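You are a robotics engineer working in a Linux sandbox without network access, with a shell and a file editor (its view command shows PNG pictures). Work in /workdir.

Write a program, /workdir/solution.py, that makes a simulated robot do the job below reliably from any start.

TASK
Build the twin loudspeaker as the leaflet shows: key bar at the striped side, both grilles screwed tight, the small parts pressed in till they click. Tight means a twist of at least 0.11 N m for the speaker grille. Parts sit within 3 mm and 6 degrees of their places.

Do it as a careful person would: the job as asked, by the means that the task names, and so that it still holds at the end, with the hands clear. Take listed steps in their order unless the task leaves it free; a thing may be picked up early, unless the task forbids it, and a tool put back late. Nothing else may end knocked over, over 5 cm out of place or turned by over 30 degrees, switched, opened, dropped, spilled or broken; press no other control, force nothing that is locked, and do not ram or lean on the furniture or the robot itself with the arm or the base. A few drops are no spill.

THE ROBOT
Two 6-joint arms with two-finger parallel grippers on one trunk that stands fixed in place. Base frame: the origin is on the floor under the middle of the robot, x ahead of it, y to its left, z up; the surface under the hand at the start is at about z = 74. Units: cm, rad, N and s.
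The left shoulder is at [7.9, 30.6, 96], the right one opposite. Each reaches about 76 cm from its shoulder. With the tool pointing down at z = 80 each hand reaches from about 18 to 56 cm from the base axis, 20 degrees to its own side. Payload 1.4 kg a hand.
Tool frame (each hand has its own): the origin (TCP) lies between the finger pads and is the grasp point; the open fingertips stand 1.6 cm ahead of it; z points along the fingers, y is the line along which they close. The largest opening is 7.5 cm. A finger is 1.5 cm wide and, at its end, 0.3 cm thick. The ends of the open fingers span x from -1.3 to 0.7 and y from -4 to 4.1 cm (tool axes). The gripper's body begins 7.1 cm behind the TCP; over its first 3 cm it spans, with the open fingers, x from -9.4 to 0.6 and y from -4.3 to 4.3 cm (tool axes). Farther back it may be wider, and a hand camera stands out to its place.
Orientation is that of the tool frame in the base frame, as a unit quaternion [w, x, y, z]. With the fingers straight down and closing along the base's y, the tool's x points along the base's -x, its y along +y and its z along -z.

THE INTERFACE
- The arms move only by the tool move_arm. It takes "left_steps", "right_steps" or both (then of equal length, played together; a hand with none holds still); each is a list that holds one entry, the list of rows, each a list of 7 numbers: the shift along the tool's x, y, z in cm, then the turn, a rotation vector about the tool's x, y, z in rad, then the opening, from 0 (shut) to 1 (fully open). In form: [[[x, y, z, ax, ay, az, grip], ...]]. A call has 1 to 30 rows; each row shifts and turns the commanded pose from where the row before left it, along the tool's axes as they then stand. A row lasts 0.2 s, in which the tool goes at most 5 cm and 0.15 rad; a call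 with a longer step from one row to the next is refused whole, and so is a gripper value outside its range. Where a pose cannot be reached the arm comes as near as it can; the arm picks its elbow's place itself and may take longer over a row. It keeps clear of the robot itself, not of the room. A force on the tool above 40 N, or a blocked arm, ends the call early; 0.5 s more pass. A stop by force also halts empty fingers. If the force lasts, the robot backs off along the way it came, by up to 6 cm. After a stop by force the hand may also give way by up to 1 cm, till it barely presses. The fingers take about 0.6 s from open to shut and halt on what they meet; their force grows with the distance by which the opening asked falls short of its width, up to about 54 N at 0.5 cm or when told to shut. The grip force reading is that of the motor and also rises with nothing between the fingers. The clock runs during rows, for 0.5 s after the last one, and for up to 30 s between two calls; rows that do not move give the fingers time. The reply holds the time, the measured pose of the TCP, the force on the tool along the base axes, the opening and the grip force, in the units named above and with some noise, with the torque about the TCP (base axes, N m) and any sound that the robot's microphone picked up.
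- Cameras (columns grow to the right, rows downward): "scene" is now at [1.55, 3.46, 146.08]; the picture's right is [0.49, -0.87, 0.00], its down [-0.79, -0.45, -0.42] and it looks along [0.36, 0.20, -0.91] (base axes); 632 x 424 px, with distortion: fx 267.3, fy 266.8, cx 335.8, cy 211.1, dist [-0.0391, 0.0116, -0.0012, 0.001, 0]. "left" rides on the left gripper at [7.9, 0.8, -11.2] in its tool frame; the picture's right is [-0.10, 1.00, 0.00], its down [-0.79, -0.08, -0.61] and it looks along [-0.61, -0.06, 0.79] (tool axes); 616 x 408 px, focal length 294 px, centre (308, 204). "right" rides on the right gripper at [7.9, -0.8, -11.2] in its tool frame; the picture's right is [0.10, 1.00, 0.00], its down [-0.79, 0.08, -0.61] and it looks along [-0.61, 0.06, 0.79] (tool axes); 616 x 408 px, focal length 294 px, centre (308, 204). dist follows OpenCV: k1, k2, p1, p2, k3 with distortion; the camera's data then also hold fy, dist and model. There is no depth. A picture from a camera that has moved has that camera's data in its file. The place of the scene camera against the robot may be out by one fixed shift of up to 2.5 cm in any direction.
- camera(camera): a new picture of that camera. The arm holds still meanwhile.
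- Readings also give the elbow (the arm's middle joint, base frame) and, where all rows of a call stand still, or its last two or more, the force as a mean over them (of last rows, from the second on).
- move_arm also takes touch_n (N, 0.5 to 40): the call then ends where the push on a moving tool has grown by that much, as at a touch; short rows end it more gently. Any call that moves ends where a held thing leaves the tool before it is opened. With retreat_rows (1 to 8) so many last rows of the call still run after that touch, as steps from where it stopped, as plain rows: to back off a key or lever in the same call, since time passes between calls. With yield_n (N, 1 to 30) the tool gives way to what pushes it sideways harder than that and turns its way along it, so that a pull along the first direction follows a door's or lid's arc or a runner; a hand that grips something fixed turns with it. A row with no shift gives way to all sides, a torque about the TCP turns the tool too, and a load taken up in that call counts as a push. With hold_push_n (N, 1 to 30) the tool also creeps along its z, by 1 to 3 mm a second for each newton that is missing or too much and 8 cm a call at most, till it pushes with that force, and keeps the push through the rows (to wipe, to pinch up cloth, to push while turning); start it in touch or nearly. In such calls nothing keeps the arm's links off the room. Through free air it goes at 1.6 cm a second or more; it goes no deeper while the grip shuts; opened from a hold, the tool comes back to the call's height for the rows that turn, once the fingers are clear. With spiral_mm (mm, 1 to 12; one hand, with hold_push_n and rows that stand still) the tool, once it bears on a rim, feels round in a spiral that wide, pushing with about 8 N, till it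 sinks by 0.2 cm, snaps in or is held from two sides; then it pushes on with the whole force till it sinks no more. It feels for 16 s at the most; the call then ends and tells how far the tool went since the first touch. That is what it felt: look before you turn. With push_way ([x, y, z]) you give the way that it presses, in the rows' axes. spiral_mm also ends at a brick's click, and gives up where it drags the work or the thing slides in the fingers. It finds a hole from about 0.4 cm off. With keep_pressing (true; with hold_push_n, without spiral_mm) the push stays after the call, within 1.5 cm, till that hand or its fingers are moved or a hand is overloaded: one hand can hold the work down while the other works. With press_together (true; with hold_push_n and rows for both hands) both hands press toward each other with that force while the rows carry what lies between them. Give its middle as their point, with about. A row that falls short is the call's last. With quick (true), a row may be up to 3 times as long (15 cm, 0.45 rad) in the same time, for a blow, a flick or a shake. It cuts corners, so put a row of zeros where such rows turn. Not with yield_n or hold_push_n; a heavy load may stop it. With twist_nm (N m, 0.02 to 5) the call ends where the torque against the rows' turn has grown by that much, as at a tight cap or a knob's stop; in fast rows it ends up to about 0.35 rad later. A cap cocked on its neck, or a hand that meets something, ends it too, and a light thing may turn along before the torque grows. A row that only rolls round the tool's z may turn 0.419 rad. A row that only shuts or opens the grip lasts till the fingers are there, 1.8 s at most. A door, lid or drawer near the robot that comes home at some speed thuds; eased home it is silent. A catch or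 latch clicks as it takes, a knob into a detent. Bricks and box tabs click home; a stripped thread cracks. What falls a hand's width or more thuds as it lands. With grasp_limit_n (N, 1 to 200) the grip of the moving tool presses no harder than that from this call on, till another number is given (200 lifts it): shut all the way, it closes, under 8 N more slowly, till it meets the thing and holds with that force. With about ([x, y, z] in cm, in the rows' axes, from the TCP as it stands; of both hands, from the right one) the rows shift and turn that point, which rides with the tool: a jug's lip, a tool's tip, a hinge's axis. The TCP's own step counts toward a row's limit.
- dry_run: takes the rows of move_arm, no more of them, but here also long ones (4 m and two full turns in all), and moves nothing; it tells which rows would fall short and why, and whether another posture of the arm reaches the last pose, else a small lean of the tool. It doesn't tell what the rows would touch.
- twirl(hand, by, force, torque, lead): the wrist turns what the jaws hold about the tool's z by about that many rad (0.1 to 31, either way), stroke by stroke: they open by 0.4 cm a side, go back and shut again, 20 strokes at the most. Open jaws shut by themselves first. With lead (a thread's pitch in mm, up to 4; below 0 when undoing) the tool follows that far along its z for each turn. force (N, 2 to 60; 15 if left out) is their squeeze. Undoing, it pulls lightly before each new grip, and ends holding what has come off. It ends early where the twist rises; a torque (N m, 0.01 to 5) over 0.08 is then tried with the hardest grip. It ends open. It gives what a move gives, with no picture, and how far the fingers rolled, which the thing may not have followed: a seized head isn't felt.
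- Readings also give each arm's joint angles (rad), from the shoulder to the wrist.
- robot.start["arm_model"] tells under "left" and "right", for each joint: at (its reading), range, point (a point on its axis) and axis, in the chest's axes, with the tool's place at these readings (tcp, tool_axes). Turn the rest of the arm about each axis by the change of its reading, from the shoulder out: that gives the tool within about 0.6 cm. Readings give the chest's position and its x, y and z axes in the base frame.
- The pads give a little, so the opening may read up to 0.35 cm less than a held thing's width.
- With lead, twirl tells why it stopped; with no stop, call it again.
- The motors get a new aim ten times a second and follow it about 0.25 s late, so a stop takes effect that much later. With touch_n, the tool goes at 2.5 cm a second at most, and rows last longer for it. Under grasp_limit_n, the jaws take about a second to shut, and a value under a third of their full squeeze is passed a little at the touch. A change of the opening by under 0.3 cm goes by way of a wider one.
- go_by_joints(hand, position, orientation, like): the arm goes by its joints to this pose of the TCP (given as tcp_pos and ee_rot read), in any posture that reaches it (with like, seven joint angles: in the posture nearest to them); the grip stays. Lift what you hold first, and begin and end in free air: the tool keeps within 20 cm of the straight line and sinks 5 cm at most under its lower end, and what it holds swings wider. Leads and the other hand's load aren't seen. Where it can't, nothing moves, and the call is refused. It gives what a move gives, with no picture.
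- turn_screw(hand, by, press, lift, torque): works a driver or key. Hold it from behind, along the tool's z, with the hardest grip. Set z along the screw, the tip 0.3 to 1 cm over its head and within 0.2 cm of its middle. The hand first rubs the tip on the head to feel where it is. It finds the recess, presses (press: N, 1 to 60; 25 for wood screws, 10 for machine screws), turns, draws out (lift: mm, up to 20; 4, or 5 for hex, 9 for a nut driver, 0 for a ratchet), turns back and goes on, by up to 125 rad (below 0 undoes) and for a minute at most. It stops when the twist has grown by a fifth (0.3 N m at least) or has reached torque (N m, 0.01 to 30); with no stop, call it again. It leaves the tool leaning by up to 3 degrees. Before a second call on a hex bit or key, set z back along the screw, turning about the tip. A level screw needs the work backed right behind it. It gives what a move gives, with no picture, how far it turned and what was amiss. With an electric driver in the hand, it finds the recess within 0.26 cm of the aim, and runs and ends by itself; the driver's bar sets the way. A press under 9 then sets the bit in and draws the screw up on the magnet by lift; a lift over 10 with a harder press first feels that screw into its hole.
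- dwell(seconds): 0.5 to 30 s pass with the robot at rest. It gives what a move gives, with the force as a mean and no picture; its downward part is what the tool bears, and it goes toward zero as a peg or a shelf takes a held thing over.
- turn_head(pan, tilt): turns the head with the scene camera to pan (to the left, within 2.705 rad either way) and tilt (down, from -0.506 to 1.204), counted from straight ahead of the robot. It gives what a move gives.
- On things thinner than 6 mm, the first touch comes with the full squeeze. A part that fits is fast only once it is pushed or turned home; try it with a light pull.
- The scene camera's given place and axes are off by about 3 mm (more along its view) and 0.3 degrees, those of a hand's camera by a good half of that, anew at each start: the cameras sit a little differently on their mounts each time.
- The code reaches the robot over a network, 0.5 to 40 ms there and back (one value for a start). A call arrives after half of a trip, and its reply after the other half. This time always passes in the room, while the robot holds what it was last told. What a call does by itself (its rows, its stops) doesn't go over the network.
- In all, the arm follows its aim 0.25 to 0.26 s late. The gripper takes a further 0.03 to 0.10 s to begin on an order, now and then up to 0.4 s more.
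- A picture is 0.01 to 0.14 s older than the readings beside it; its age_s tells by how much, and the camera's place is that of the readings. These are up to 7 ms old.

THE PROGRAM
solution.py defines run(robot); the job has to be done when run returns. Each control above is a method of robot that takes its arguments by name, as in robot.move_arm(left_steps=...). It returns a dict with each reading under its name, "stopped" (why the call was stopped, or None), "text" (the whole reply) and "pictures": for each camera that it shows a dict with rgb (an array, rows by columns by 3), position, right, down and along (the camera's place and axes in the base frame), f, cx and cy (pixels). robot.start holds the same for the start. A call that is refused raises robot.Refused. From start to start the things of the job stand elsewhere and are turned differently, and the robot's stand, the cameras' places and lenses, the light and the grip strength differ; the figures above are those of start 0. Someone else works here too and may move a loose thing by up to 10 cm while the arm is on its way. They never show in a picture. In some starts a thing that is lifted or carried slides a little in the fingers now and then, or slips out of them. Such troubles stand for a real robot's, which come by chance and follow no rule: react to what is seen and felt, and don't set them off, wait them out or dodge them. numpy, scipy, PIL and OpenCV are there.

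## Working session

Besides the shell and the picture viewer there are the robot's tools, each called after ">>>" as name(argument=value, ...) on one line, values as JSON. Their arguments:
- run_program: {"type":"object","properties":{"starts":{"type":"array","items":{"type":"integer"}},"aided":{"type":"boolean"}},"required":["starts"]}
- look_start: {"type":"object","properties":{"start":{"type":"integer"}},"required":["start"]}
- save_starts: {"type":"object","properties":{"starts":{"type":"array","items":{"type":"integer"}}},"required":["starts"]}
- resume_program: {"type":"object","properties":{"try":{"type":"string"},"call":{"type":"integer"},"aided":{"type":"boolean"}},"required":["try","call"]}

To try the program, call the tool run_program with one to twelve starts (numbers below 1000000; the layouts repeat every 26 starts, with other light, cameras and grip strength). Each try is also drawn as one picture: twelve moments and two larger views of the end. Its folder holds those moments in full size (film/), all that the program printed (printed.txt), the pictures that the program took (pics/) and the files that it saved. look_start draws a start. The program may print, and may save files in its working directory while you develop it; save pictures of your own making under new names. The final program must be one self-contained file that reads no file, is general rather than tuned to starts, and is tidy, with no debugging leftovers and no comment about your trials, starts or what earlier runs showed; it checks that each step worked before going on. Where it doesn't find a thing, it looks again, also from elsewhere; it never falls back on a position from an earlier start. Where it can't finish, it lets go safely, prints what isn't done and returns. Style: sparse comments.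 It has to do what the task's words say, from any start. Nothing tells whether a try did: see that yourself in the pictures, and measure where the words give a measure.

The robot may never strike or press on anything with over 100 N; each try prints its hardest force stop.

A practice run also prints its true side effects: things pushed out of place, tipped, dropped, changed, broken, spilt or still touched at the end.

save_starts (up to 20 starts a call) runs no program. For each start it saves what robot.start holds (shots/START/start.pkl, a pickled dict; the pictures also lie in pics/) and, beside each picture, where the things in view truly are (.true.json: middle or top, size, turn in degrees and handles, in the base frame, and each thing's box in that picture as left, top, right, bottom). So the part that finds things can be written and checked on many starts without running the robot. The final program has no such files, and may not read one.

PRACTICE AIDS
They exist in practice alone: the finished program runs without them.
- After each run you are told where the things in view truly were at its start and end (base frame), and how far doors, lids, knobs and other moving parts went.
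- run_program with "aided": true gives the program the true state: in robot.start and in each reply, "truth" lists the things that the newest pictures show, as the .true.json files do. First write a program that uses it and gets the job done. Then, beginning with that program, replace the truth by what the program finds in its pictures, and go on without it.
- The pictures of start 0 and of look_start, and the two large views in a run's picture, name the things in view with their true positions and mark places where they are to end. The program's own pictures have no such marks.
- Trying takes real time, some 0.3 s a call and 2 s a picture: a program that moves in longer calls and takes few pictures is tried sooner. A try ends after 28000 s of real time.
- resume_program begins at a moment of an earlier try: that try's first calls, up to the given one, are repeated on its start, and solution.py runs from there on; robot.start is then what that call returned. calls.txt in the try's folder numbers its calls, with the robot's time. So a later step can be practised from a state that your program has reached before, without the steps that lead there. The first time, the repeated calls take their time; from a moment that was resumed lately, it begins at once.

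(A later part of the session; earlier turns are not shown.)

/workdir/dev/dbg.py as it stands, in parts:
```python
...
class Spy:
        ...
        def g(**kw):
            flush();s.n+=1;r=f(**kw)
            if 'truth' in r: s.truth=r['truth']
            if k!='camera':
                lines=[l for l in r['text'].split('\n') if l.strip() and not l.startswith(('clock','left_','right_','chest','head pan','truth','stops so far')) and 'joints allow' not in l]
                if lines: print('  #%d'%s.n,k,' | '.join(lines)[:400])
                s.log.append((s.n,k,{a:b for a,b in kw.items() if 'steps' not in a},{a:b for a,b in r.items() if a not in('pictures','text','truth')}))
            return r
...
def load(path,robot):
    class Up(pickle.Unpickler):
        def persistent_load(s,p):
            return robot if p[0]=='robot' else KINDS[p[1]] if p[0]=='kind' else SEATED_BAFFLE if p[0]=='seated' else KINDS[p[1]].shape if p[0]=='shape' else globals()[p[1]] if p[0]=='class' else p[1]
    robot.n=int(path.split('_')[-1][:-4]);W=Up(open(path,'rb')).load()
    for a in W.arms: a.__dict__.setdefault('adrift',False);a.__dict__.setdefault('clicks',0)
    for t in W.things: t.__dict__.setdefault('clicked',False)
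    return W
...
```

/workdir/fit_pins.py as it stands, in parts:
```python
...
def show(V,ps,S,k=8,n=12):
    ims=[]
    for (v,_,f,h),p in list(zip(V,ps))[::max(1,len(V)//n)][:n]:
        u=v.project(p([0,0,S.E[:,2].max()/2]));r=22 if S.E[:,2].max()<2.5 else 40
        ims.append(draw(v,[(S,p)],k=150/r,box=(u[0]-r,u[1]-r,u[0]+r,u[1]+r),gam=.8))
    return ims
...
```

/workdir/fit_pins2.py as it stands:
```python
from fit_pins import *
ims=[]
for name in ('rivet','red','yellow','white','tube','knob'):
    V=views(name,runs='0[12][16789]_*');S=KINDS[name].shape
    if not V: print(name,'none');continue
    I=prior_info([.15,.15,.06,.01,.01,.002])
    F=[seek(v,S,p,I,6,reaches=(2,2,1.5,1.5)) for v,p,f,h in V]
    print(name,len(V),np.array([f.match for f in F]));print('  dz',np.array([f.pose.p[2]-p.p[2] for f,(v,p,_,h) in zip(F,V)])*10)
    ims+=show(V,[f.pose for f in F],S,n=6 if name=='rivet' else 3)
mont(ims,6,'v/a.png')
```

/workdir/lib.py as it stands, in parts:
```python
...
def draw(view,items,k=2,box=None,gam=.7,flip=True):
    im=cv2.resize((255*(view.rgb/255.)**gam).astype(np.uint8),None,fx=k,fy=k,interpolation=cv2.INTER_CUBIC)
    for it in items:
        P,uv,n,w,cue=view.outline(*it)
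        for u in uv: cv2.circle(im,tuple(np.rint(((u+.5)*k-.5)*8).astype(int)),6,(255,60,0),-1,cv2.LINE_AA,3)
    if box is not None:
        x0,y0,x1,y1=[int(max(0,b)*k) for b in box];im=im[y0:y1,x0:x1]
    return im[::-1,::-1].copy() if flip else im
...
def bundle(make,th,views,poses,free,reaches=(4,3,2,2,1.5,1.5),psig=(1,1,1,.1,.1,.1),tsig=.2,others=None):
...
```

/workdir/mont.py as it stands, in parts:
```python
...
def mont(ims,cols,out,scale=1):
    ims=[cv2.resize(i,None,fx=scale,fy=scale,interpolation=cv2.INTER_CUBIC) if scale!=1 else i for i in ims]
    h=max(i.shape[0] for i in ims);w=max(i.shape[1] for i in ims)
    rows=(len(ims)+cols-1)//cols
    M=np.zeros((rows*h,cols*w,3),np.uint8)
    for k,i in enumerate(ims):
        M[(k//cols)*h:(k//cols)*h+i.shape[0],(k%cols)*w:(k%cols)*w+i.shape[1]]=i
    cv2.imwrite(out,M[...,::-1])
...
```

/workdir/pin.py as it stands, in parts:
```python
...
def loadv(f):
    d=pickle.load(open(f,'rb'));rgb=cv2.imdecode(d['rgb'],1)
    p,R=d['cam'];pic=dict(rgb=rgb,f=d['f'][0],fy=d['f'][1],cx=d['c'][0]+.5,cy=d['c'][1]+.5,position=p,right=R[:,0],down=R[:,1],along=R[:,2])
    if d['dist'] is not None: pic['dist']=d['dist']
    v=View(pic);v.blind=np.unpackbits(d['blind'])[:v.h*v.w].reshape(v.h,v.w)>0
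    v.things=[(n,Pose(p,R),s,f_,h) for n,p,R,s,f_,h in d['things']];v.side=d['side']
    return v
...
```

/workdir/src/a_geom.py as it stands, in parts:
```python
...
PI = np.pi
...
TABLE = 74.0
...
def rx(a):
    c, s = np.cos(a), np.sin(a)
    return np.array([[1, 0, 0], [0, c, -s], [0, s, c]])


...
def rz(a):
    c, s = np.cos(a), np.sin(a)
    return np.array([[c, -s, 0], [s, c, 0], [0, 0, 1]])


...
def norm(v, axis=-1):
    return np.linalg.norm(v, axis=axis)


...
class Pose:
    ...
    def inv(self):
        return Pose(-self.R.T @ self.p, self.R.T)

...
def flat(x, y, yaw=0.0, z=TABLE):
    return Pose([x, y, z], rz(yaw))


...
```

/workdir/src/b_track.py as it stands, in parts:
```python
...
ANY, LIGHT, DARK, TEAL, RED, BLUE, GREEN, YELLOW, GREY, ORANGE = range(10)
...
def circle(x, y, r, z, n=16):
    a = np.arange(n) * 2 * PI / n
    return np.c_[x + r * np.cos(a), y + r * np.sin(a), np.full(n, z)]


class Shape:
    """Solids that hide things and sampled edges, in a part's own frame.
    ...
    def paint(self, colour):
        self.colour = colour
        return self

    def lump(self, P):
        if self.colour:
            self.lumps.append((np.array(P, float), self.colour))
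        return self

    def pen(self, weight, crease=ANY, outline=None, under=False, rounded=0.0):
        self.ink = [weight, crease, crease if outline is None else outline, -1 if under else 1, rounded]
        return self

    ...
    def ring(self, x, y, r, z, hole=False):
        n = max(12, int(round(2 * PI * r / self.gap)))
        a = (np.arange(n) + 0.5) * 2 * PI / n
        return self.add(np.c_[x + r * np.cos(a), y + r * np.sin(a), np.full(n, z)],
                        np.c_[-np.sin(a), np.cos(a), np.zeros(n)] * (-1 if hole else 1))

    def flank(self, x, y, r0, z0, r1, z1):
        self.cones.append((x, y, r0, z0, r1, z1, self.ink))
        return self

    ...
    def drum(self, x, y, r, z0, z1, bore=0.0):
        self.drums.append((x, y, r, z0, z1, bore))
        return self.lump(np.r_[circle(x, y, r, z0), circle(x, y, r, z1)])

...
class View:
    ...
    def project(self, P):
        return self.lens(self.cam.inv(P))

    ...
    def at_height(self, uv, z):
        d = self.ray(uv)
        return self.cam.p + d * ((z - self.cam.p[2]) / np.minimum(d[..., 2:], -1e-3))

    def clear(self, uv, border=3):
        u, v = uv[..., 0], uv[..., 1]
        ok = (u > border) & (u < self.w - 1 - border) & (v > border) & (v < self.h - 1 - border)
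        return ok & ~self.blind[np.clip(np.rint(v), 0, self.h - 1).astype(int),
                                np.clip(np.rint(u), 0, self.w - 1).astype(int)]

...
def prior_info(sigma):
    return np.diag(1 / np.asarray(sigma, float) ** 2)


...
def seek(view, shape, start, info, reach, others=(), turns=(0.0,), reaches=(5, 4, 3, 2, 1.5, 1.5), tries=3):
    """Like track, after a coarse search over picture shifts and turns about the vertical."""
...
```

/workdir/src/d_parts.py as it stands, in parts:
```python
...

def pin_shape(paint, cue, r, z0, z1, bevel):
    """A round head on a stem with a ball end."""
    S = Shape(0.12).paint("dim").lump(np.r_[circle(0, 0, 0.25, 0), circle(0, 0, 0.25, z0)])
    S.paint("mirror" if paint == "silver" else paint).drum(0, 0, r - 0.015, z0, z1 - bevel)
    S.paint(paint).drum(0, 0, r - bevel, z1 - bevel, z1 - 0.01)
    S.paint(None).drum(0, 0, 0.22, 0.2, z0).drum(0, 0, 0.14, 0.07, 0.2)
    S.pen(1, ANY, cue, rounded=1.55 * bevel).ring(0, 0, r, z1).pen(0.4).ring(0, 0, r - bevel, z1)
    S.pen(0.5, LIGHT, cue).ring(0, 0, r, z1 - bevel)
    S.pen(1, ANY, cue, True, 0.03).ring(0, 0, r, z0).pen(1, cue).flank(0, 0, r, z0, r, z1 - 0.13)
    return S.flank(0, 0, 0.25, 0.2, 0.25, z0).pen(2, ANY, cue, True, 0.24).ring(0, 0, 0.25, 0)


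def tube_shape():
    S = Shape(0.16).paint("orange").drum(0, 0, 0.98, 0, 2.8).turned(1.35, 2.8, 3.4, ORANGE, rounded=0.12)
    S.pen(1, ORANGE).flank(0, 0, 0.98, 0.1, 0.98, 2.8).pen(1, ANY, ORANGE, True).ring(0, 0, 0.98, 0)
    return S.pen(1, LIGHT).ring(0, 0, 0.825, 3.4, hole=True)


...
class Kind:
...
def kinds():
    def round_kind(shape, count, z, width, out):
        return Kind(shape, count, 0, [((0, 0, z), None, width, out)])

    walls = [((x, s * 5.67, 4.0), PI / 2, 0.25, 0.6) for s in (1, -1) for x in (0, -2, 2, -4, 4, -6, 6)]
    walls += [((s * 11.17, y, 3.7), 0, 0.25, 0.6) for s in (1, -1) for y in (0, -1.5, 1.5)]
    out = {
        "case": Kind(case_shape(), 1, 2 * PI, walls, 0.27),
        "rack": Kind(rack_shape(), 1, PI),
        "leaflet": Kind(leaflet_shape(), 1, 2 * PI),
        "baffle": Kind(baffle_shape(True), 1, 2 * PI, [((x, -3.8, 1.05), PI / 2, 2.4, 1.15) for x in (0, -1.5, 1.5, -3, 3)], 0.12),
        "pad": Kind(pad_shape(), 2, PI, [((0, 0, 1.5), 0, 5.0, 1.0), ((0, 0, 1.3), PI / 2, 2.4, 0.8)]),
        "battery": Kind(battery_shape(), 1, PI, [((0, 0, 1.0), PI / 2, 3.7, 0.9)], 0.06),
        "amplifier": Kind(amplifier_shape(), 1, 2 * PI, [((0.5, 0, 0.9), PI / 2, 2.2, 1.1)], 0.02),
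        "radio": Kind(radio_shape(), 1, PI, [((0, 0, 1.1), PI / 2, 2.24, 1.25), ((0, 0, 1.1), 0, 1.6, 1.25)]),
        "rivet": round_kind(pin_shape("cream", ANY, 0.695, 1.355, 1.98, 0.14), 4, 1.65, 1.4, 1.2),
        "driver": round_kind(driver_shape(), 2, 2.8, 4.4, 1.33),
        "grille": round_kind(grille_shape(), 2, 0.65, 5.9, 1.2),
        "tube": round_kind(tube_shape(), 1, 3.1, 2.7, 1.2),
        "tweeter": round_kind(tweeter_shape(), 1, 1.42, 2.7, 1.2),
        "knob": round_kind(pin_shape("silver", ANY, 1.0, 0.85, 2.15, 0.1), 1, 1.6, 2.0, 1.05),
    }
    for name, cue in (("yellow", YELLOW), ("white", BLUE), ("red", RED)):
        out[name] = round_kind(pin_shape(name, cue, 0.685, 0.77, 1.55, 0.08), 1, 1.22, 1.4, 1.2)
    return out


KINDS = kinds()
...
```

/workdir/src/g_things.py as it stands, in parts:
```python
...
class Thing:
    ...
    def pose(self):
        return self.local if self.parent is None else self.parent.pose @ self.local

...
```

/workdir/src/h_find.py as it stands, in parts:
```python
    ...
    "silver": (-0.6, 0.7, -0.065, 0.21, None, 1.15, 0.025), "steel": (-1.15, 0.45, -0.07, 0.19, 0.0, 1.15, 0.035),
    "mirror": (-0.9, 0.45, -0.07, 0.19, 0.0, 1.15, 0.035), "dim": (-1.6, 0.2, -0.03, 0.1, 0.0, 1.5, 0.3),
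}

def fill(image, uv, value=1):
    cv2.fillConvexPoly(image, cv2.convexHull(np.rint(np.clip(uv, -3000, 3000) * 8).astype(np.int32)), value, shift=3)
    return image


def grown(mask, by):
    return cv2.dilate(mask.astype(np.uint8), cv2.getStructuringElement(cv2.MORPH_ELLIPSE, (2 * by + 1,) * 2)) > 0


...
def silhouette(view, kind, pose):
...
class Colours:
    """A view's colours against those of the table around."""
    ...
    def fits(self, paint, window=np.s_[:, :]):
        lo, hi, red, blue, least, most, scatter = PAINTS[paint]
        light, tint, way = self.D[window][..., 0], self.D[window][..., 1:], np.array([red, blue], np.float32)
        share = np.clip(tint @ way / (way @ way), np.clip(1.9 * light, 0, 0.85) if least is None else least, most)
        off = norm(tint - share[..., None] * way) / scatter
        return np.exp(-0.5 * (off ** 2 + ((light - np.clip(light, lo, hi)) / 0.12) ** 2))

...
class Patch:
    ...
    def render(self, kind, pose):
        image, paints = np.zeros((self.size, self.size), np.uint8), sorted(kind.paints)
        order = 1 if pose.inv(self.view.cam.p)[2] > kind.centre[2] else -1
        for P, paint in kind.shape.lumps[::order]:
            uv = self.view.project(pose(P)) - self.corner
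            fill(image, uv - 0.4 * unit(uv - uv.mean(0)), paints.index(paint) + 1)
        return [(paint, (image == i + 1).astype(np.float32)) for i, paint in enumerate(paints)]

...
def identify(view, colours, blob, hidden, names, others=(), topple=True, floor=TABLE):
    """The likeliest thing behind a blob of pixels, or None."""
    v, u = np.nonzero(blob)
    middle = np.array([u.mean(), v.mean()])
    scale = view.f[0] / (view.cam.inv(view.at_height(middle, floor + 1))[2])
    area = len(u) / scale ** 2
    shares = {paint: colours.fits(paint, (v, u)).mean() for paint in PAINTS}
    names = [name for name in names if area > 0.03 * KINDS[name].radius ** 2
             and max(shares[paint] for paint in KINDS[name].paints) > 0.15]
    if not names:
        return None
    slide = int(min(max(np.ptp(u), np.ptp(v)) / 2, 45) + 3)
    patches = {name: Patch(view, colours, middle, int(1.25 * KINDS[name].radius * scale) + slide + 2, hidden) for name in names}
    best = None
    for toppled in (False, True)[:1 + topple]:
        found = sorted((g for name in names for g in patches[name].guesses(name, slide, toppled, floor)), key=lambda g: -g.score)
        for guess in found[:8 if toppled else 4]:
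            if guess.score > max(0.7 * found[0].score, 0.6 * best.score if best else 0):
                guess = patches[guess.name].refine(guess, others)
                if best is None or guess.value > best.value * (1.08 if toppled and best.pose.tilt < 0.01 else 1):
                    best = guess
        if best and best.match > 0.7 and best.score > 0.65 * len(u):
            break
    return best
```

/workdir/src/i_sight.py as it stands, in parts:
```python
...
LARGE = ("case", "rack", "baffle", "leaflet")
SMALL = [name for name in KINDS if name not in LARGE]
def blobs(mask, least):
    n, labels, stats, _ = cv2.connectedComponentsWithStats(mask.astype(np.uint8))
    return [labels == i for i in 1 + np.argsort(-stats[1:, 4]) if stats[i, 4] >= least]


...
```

View /workdir/v/a.png

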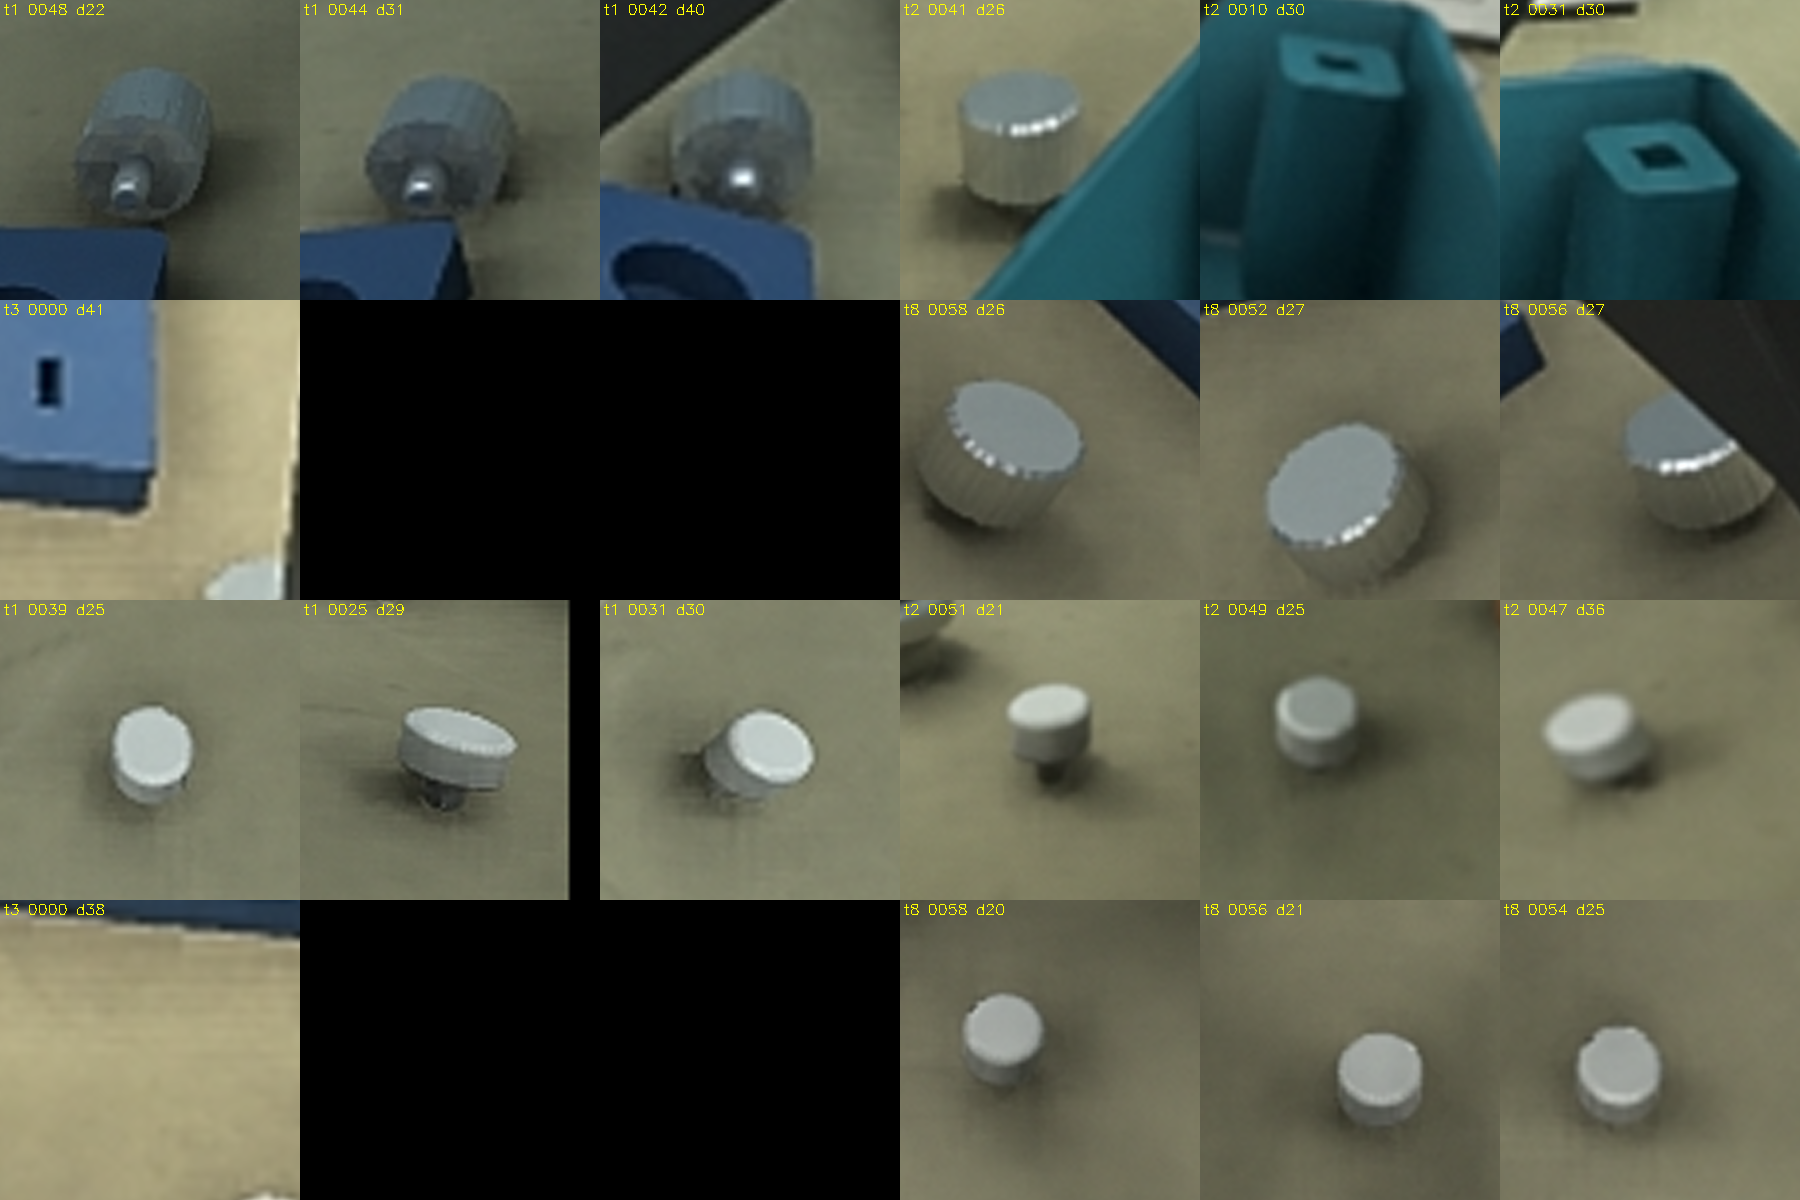

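```bash
cd /workdir; cat > idt.py <<'E'
# offline identify at a spot
from pin import *
def prep(v):
    uv=np.dstack(np.meshgrid(np.arange(v.w),np.arange(v.h)));P=v.at_height(uv,TABLE)
    seed=(np.abs(P[...,0]-47)<28)&(np.abs(P[...,1])<75)&~v.blind
    col=Colours(v,seed);hid=v.blind.copy();oth=[]
    for n,p,s,f,h in v.things:
        if n in LARGE: hid|=grown(silhouette(v,KINDS[n],p),2);oth.append((KINDS[n].shape,p,.12))
    return col,hid,oth
def at(run,x,y,n=3):
    c=sorted((norm(pickle.load(open(f,'rb'))['cam'][0]-[x,y,75]),f) for f in glob.glob('runs/%s/v*.pkl'%run));out=[]
    for d,f in c:
        v=loadv(f);P=np.array([x,y,75.]);u=v.project(P)
        if v.cam.inv(P)[2]<3 or not v.clear(u,12) or d>34: continue
        col,hid,oth=prep(v);B=blobs((col.fore>.5)&~hid,3);s=v.f[0]/v.cam.inv(P)[2]
        B=[b for b in B if norm(np.argwhere(b).mean(0)[::-1]-u)<1.8*s]
        if not B: continue
        t=time.time();g=identify(v,col,B[0],hid,SMALL,oth,True)
        print(run,f[-8:-4],'d%.0f'%d,'px',B[0].sum(),g and (g.name,'tilt %.0f'%np.degrees(g.pose.tilt),'score %.0f share %.2f match %.2f seen %.2f'%(g.score,g.share,g.match,g.seen)),'%.1fs'%(time.time()-t))
        h=2.4*s;box=(u[0]-h,u[1]-h,u[0]+h,u[1]+h)
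        out.append(draw(v,[(KINDS[g.name].shape,g.pose)] if g else [],k=130/h,box=box,gam=.9))
        v.rgb=np.dstack([col.fore*255]*3).astype(np.uint8);out.append(draw(v,[],k=130/h,box=box,gam=1))
        if len(out)>=2*n: break
    return out
if __name__=='__main__':
    a=sys.argv[1:];ims=[]
    for i in range(0,len(a),3): ims+=at(a[i],float(a[i+1]),float(a[i+2]),int(os.environ.get('N',3)))
    mont(ims,6,'v/a.png')
E
N=2 python idt.py 016_start1 66.5 -38.5 016_start2 62 -7  016_start8 44 -39 016_start1 38.5 -2 016_start2 60.5 -40 016_start8 31 -38
```

```text
016_start1 0048 d22 px 1080 ('tweeter', 'tilt 156', 'score 708 share 0.51 match 0.39 seen 0.98') 2.0s
016_start1 0044 d31 px 531 ('knob', 'tilt 172', 'score 367 share 0.76 match 0.40 seen 0.98') 1.4s
016_start2 0041 d26 px 409 ('tweeter', 'tilt 165', 'score 219 share 0.34 match 0.49 seen 0.77') 1.9s
016_start2 0031 d30 px 7 ('rivet', 'tilt 136', 'score 2 share 0.77 match 0.89 seen 0.02') 0.5s
016_start8 0058 d26 px 627 ('knob', 'tilt 121', 'score 469 share 0.62 match 0.44 seen 1.00') 1.9s
016_start8 0052 d27 px 691 ('knob', 'tilt 76', 'score 518 share 0.71 match 0.40 seen 1.00') 1.5s
016_start1 0039 d25 px 317 ('white', 'tilt 0', 'score 280 share 0.96 match 0.63 seen 1.00') 2.1s
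016_start1 0025 d29 px 514 ('white', 'tilt 55', 'score 444 share 0.86 match 0.52 seen 1.00') 2.0s
016_start2 0051 d21 px 310 ('white', 'tilt 52', 'score 270 share 0.70 match 0.36 seen 1.00') 1.5s
016_start2 0049 d25 px 294 ('white', 'tilt 0', 'score 213 share 0.76 match 0.48 seen 1.00') 1.2s
016_start8 0058 d20 px 409 ('white', 'tilt 0', 'score 342 share 0.86 match 0.54 seen 1.00') 1.4s
016_start8 0056 d21 px 438 ('white', 'tilt 0', 'score 377 share 0.94 match 0.57 seen 1.00') 3.1s
```

View /workdir/v/a.png

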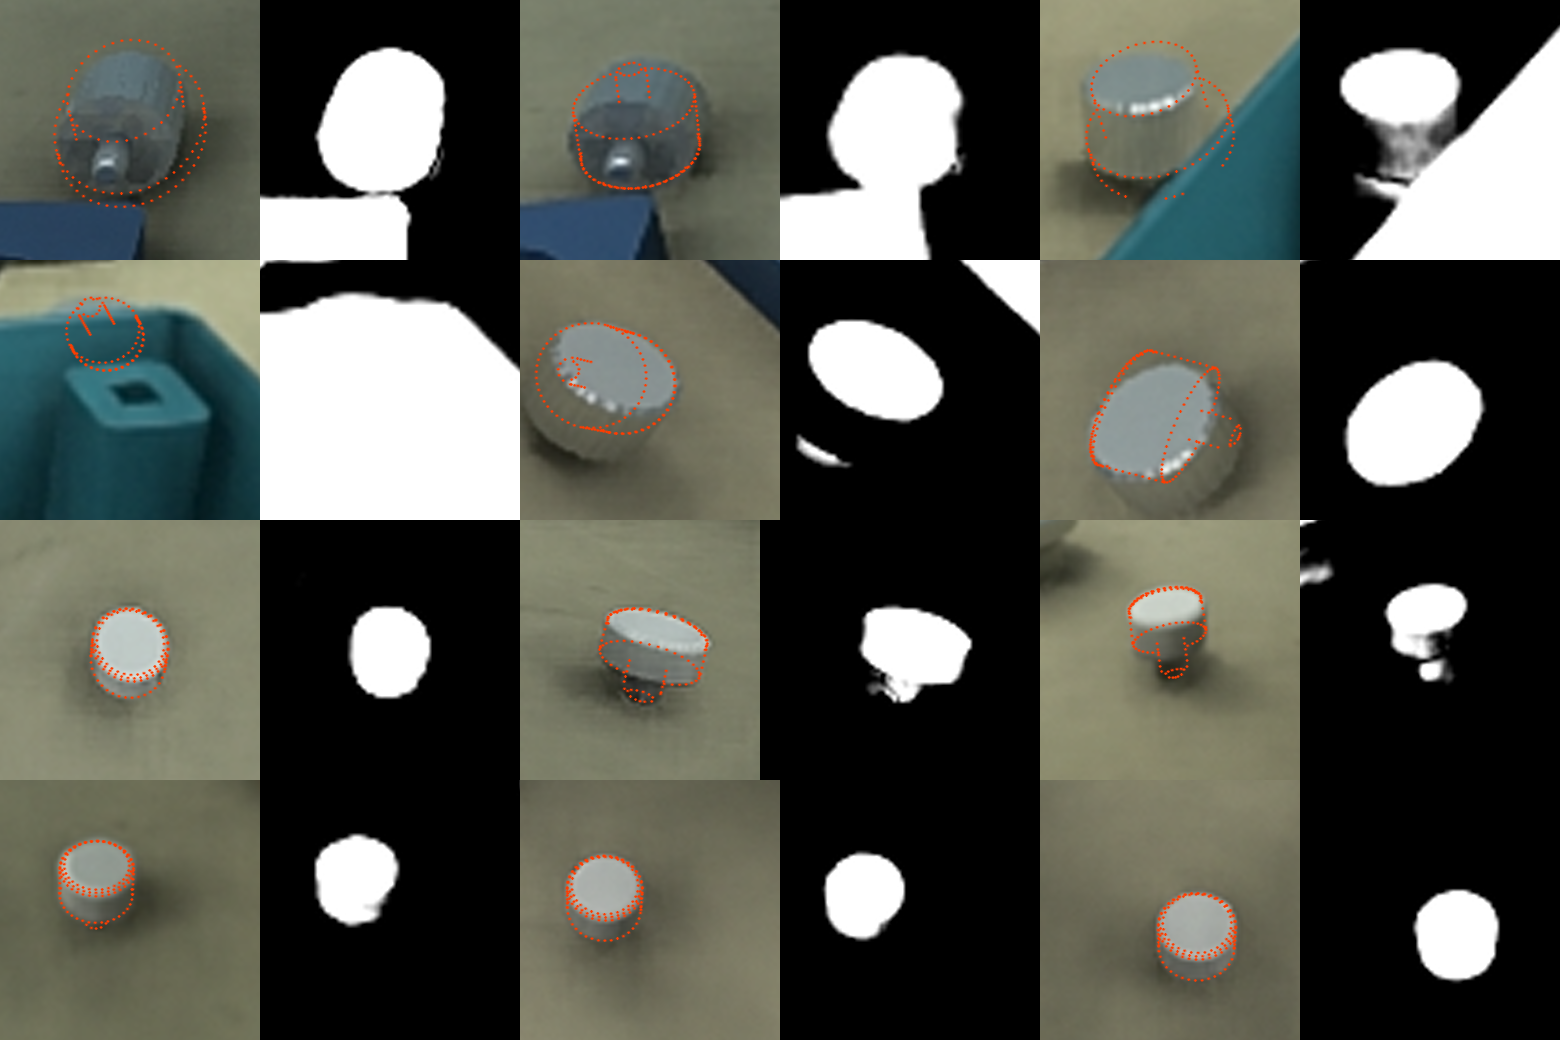

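```bash
cd /workdir; cat > fit_knob.py <<'E'
from fit_pins import *
from idt import prep
def pinm(cue,top,r,z0,z1,bevel,side=1.,rs=.25):
    S = Shape(0.12).drum(0, 0, r - 0.015, z0, z1 - bevel).drum(0, 0, r - bevel, z1 - bevel, z1 - 0.01).drum(0, 0, 0.22, 0.2, z0).drum(0, 0, 0.14, 0.07, 0.2)
    if top==ANY:
        S.pen(1, ANY, cue, rounded=1.55 * bevel).ring(0, 0, r, z1).pen(0.4).ring(0, 0, r - bevel, z1)
        S.pen(0.5, LIGHT, cue).ring(0, 0, r, z1 - bevel)
    else:
        S.pen(2, top, top).ring(0, 0, r-.4*bevel, z1-.4*bevel)
        S.drums[:2]=[(0,0,r-.015,z0,z1-1.5*bevel,0),(0,0,r-bevel,z0,z1-.5*bevel,0)]
    S.pen(side, ANY, cue, True, 0.03).ring(0, 0, r, z0).pen(side, cue).flank(0, 0, r, z0, r, z1 - 0.13)
    return S.flank(0, 0, rs, 0.2, rs, z0).pen(2*side, ANY, cue, True, 0.24).ring(0, 0, rs, 0)
def near(run,x,y,far=33):
    out=[]
    for f in sorted(glob.glob('runs/%s/v*.pkl'%run)):
        d=pickle.load(open(f,'rb'));P=np.array([x,y,75.])
        if norm(d['cam'][0]-P)>far or int(f[-8:-4])<35: continue
        v=loadv(f)
        if v.cam.inv(P)[2]>3 and v.clear(v.project(P),18): out.append((v,f))
    return out
if __name__=='__main__':
  ims=[]
  V=[(v,flat(x,y),f,0) for run,x,y in (('016_start1',38.5,-2),('016_start2',60.5,-40),('016_start8',31,-38)) for v,f in near(run,x,y)]
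  I=prior_info([.8,.8,.02,.005,.005,.002])
  for cue in (BLUE,LIGHT,ANY):
    S=pinm(cue,ANY,.685,.77,1.55,.08);F=[seek(v,S,p,I,20,reaches=(3,2,1.5,1.5)) for v,p,f,h in V];print(cue,np.array([f.match for f in F]))
  th,ps=bundle(lambda **k:pinm(ANY,ANY,**k),dict(r=.685,z0=.77,z1=1.55,bevel=.08),[d[0] for d in V],[f.pose for f in F],['r','z0','bevel'],reaches=(2,2,1.5,1.5,1.5),psig=(.2,.2,.02,.004,.004,.002),tsig=.1)
  ims+=show(V,ps,pinm(ANY,ANY,**th),n=6)
  V=[(v,flat(x,y),f,0) for run,x,y in (('016_start2',62,-7),('016_start8',44,-39)) for v,f in near(run,x,y,36)]
  th=dict(r=1.,z0=.85,z1=2.15,bevel=.08);mk=lambda **k:pinm(ANY,BLUE,side=.4,**k)
  F=[seek(v,mk(**th),p,I,20,reaches=(3,2,1.5,1.5)) for v,p,f,h in V];print(np.array([f.match for f in F]))
  k=[i for i,f in enumerate(F) if f.match>.35];V=[V[i] for i in k];P=[F[i].pose for i in k]
  for v,f in near('016_start1',66.5,-38.5):
    best=None
    for yaw in np.arange(0,6.28,.2):
        R=rz(yaw)@rx(PI/2);g=seek(v,mk(**th),Pose(np.array([66.5,-38.5,75])-R@[0,0,1.5],R),prior_info([.8,.8,.02,.02,.02,.2]),14,reaches=(3,2,1.5,1.5),tries=1)
        if best is None or g.match>best.match: best=g
    print(best);V.append((v,0,f,0));P.append(best.pose)
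  th,ps=bundle(mk,th,[d[0] for d in V],P,['r','z0'],reaches=(2,2,1.5,1.5,1.5),psig=(.2,.2,.02,.004,.004,.002),tsig=.1)
  ims+=show(V,ps,mk(**th),n=12)
  mont(ims,6,'v/a.png',.8)
E
python fit_knob.py
```

```text
5 [0.63 0.48 0.33 0.57 0.57 0.54]
1 [0.71 0.73 0.44 0.76 0.79 0.65]
0 [0.72 0.73 0.66 0.77 0.8  0.68]
match [0.83 0.83 0.76 0.88 0.92 0.78]
r=0.677(0.004), z0=0.860(0.015), bevel=0.000(0.007)
[0.41 0.36 0.56 0.58 0.37]
match 0.64 of 34
match 0.60 of 46
match [0.59 0.61 0.7  0.7  0.63 0.68 0.7 ]
r=1.062(0.005), z0=0.820(0.017)
```

View /workdir/v/a.png

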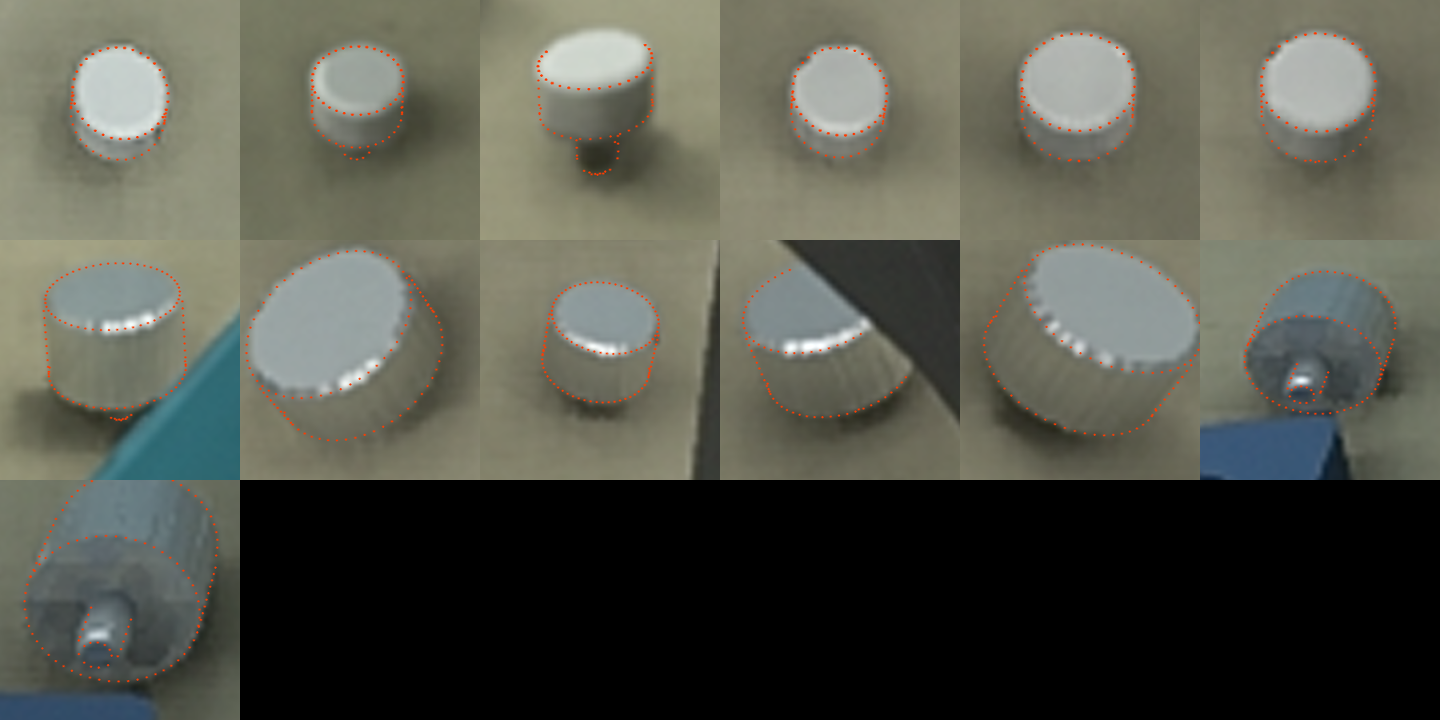

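```bash
cd /workdir; python - <<'E'
p='src/d_parts.py';s=open(p).read()
a=s.index("def pin_shape");b=s.index("def tube_shape")
s=s[:a]+'''def pin_shape(paint, cue, r, z0, z1, bevel):
    """A round head on a stem with a ball end."""
    S = Shape(0.12).paint("dim").lump(np.r_[circle(0, 0, 0.25, 0), circle(0, 0, 0.25, z0)])
    S.paint("mirror" if paint == "silver" else paint).drum(0, 0, r - 0.015, z0, z1 - bevel)
    S.paint(paint).drum(0, 0, r - bevel, z1 - bevel, z1 - 0.5 * bevel)
    S.paint(None).drum(0, 0, 0.22, 0.2, z0).drum(0, 0, 0.14, 0.07, 0.2)
    if bevel > 0.1:
        S.pen(1, ANY, cue, rounded=1.55 * bevel).ring(0, 0, r, z1).pen(0.4).ring(0, 0, r - bevel, z1)
        S.pen(0.5, LIGHT, cue).ring(0, 0, r, z1 - bevel)
    else:
        S.pen(1.5, ANY if paint == "silver" else LIGHT, cue).ring(0, 0, r - 0.3 * bevel, z1 - 0.3 * bevel)
    weight = 0.5 if paint == "silver" else 1
    S.pen(weight, ANY, cue, True, 0.03).ring(0, 0, r, z0).pen(weight, cue).flank(0, 0, r, z0, r, z1 - 0.13)
    return S.flank(0, 0, 0.25, 0.2, 0.25, z0).pen(2 * weight, ANY, cue, True, 0.24).ring(0, 0, 0.25, 0)


'''+s[b:]
s=s.replace('round_kind(pin_shape("silver", ANY, 1.0, 0.85, 2.15, 0.1), 1, 1.6, 2.0, 1.05)','round_kind(pin_shape("silver", ANY, 1.06, 0.82, 2.15, 0.07), 1, 1.6, 2.1, 1.05)')
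s=s.replace('pin_shape(name, cue, 0.685, 0.77, 1.55, 0.08)','pin_shape(name, cue, 0.69, 0.82, 1.55, 0.06)').replace('("white", BLUE)','("white", ANY)')
open(p,'w').write(s)
p='src/h_find.py';s=open(p).read()
s=s.replace("(1.08 if toppled and best.pose.tilt < 0.01 else 1)","(1.2 if toppled and best.pose.tilt < 0.01 else 1)")
open(p,'w').write(s)
E
python fit_pins2.py;  N=2 python idt.py 016_start1 66.5 -38.5 016_start2 62 -7  016_start8 44 -39 016_start1 38.5 -2 016_start2 60.5 -40 016_start8 31 -38
```

```text
rivet 38 [0.75 0.72 0.12 0.72 0.13 0.68 0.66 0.58 0.63 0.63 0.7  0.64 0.67 0.78 0.74 0.7  0.69 0.69 0.7  0.66 0.64 0.65 0.67 0.67 0.79 0.77 0.77 0.16 0.64 0.64 0.64 0.65 0.76
 0.76 0.73 0.68 0.68 0.56]
  dz [ 0.26  0.05  0.68 -0.63 -0.15 -0.84  0.87  0.72  0.8   0.75  0.06  0.13  0.73  0.42  0.42  0.66 -0.11 -0.13  0.01 -0.07  0.1  -0.11  0.21  0.28 -0.06  0.02 -0.    0.04
 -0.17 -0.29 -0.04 -0.38 -0.01  0.01 -0.25 -0.07  0.02 -0.14]
red 4 [0.78 0.75 0.8  0.79]
  dz [ 0.78  0.53 -0.17 -0.17]
yellow 4 [0.74 0.77 0.79 0.7 ]
  dz [-0.73 -0.39 -0.48 -0.32]
white none
tube 1 [0.74]
  dz [-0.8]
knob none
016_start1 0048 d22 px 1080 ('knob', 'tilt 89', 'score 726 share 0.71 match 0.78 seen 1.00') 2.2s
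016_start1 0044 d31 px 531 ('knob', 'tilt 90', 'score 343 share 0.65 match 0.79 seen 0.97') 2.3s
016_start2 0041 d26 px 409 ('knob', 'tilt 62', 'score 223 share 0.40 match 0.58 seen 0.95') 1.7s
016_start2 0031 d30 px 7 ('white', 'tilt 89', 'score 5 share 0.23 match 0.22 seen 0.12') 0.8s
016_start8 0058 d26 px 627 ('knob', 'tilt 87', 'score 454 share 0.46 match 0.60 seen 1.00') 2.0s
016_start8 0052 d27 px 691 ('knob', 'tilt 155', 'score 508 share 0.69 match 0.59 seen 1.00') 2.2s
016_start1 0039 d25 px 317 ('white', 'tilt 0', 'score 279 share 0.96 match 0.83 seen 1.00') 0.3s
016_start1 0025 d29 px 514 ('white', 'tilt 0', 'score 421 share 0.80 match 0.77 seen 1.00') 0.4s
016_start2 0051 d21 px 310 ('white', 'tilt 0', 'score 219 share 0.55 match 0.75 seen 1.00') 0.4s
016_start2 0049 d25 px 294 ('white', 'tilt 0', 'score 210 share 0.76 match 0.80 seen 1.00') 0.2s
016_start8 0058 d20 px 409 ('white', 'tilt 0', 'score 340 share 0.84 match 0.76 seen 1.00') 0.2s
016_start8 0056 d21 px 438 ('white', 'tilt 0', 'score 378 share 0.93 match 0.89 seen 1.00') 0.4s
```

```bash
cd /workdir; python - <<'E'
p='src/h_find.py';s=open(p).read()
s=s.replace('''"dim": (-1.6, 0.2, -0.03, 0.1, 0.0, 1.5, 0.3),''','''"dim": (-1.6, 0.2, -0.03, 0.1, 0.0, 1.5, 0.3),
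    "mirrored table": (-0.9, 0.45, -0.07, 0.19, 0.0, 0.4, 0.04),''')
s=s.replace('''        return [(paint, (image == i + 1).astype(np.float32)) for i, paint in enumerate(paints)]''','''        paints = ["mirrored table" if paint == "mirror" and pose.tilt < 0.3 else paint for paint in paints]
        return [(paint, (image == i + 1).astype(np.float32)) for i, paint in enumerate(paints)]''')
open(p,'w').write(s)
E
sed -i 's/t=time.time();g=identify(v,col,B\[0\],hid,SMALL,oth,True)/t=time.time();g=identify(v,col,B[0],hid,SMALL,oth,not os.environ.get("UP"))/' idt.py; UP=1 N=3 python idt.py  016_start2 62 -7  016_start8 44 -39;N=3 python idt.py  016_start2 62 -7  016_start8 44 -39
```

```text
016_start2 0041 d26 px 409 ('knob', 'tilt 0', 'score 100 share 0.18 match 0.77 seen 0.92') 0.2s
016_start2 0031 d30 px 7 ('white', 'tilt 0', 'score -0 share -0.00 match 0.00 seen 0.00') 0.0s
016_start2 0027 d34 px 306 ('knob', 'tilt 0', 'score 166 share 0.36 match 0.78 seen 1.00') 0.2s
016_start8 0058 d26 px 627 ('knob', 'tilt 0', 'score 251 share 0.25 match 0.66 seen 1.00') 0.2s
016_start8 0052 d27 px 691 ('knob', 'tilt 0', 'score 273 share 0.30 match 0.66 seen 1.00') 0.2s
016_start8 0056 d27 px 265 ('tweeter', 'tilt 0', 'score 89 share 0.25 match 0.20 seen 0.43') 0.2s
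016_start2 0041 d26 px 409 ('knob', 'tilt 62', 'score 223 share 0.40 match 0.58 seen 0.95') 1.2s
016_start2 0031 d30 px 7 ('white', 'tilt 89', 'score 5 share 0.23 match 0.22 seen 0.12') 0.3s
016_start2 0027 d34 px 306 ('knob', 'tilt 52', 'score 225 share 0.49 match 0.67 seen 1.00') 1.1s
016_start8 0058 d26 px 627 ('knob', 'tilt 87', 'score 454 share 0.46 match 0.60 seen 1.00') 1.7s
016_start8 0052 d27 px 691 ('knob', 'tilt 155', 'score 508 share 0.69 match 0.59 seen 1.00') 1.3s
016_start8 0056 d27 px 265 ('knob', 'tilt 177', 'score 112 share 0.25 match 0.74 seen 0.73') 1.7s
```

```bash
cd /workdir; cat > kc.py <<'E'
from idt import *
from fit_knob import near
for k,K in KINDS.items(): print(k,[int(np.degrees(np.arccos(R[2,2]))) for R in K.rests])
for run,x,y in (('016_start2',62,-7),('016_start8',44,-39)):
  for v,f in near(run,x,y,40):
    col,hid,oth=prep(v);g=seek(v,KINDS['knob'].shape,flat(x,y),prior_info([.8,.8,.02,.005,.005,.002]),16,reaches=(3,2,1.5,1.5))
    top=fill(np.zeros((v.h,v.w),np.uint8),v.project(g.pose(circle(0,0,.8,2.15))))>0
    side=silhouette(v,KINDS['knob'],g.pose)&~grown(top,3)
    print(f[-16:],g,'top',np.median(col.D[top],0),col.fits('silver')[top].mean().round(2),'side',np.median(col.D[side],0))
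E
python kc.py
```

```text
case [0, 90, 180, 90, 180]
rack [0, 90, 180, 90, 180]
leaflet [0, 90, 180, 96]
baffle [0, 180]
pad [0, 90, 180, 90, 180]
battery [0, 90, 180, 90, 180]
amplifier [0, 112, 180, 180]
radio [0, 40, 106, 180, 38, 100, 180]
rivet [0, 74, 90, 180]
driver [0, 68, 180]
grille [0, 90, 180]
tube [0, 82, 180]
tweeter [0, 72, 164]
knob [0, 46, 90, 180]
yellow [0, 64, 90, 180]
white [0, 64, 90, 180]
red [0, 64, 90, 180]
start2/v0041.pkl match 0.70 of 43 top [-0.   -0.12  0.23] 0.19 side [-0.28 -0.04  0.07]
start2/v0056.pkl match 0.23 of 7 top [-0.69 -0.89  0.34] 0.0 side [-1.04 -0.92  0.34]
start8/v0052.pkl match 0.67 of 55 top [ 0.31 -0.09  0.2 ] 0.54 side [-0.22 -0.01  0.03]
start8/v0054.pkl match 0.79 of 33 top [ 0.22 -0.11  0.21] 0.29 side [-0.22 -0.01  0.03]
start8/v0056.pkl match 0.81 of 27 top [ 0.23 -0.11  0.22] 0.24 side [-0.17 -0.01  0.03]
start8/v0058.pkl match 0.66 of 56 top [ 0.3  -0.09  0.2 ] 0.58 side [-0.2  -0.01  0.03]
```

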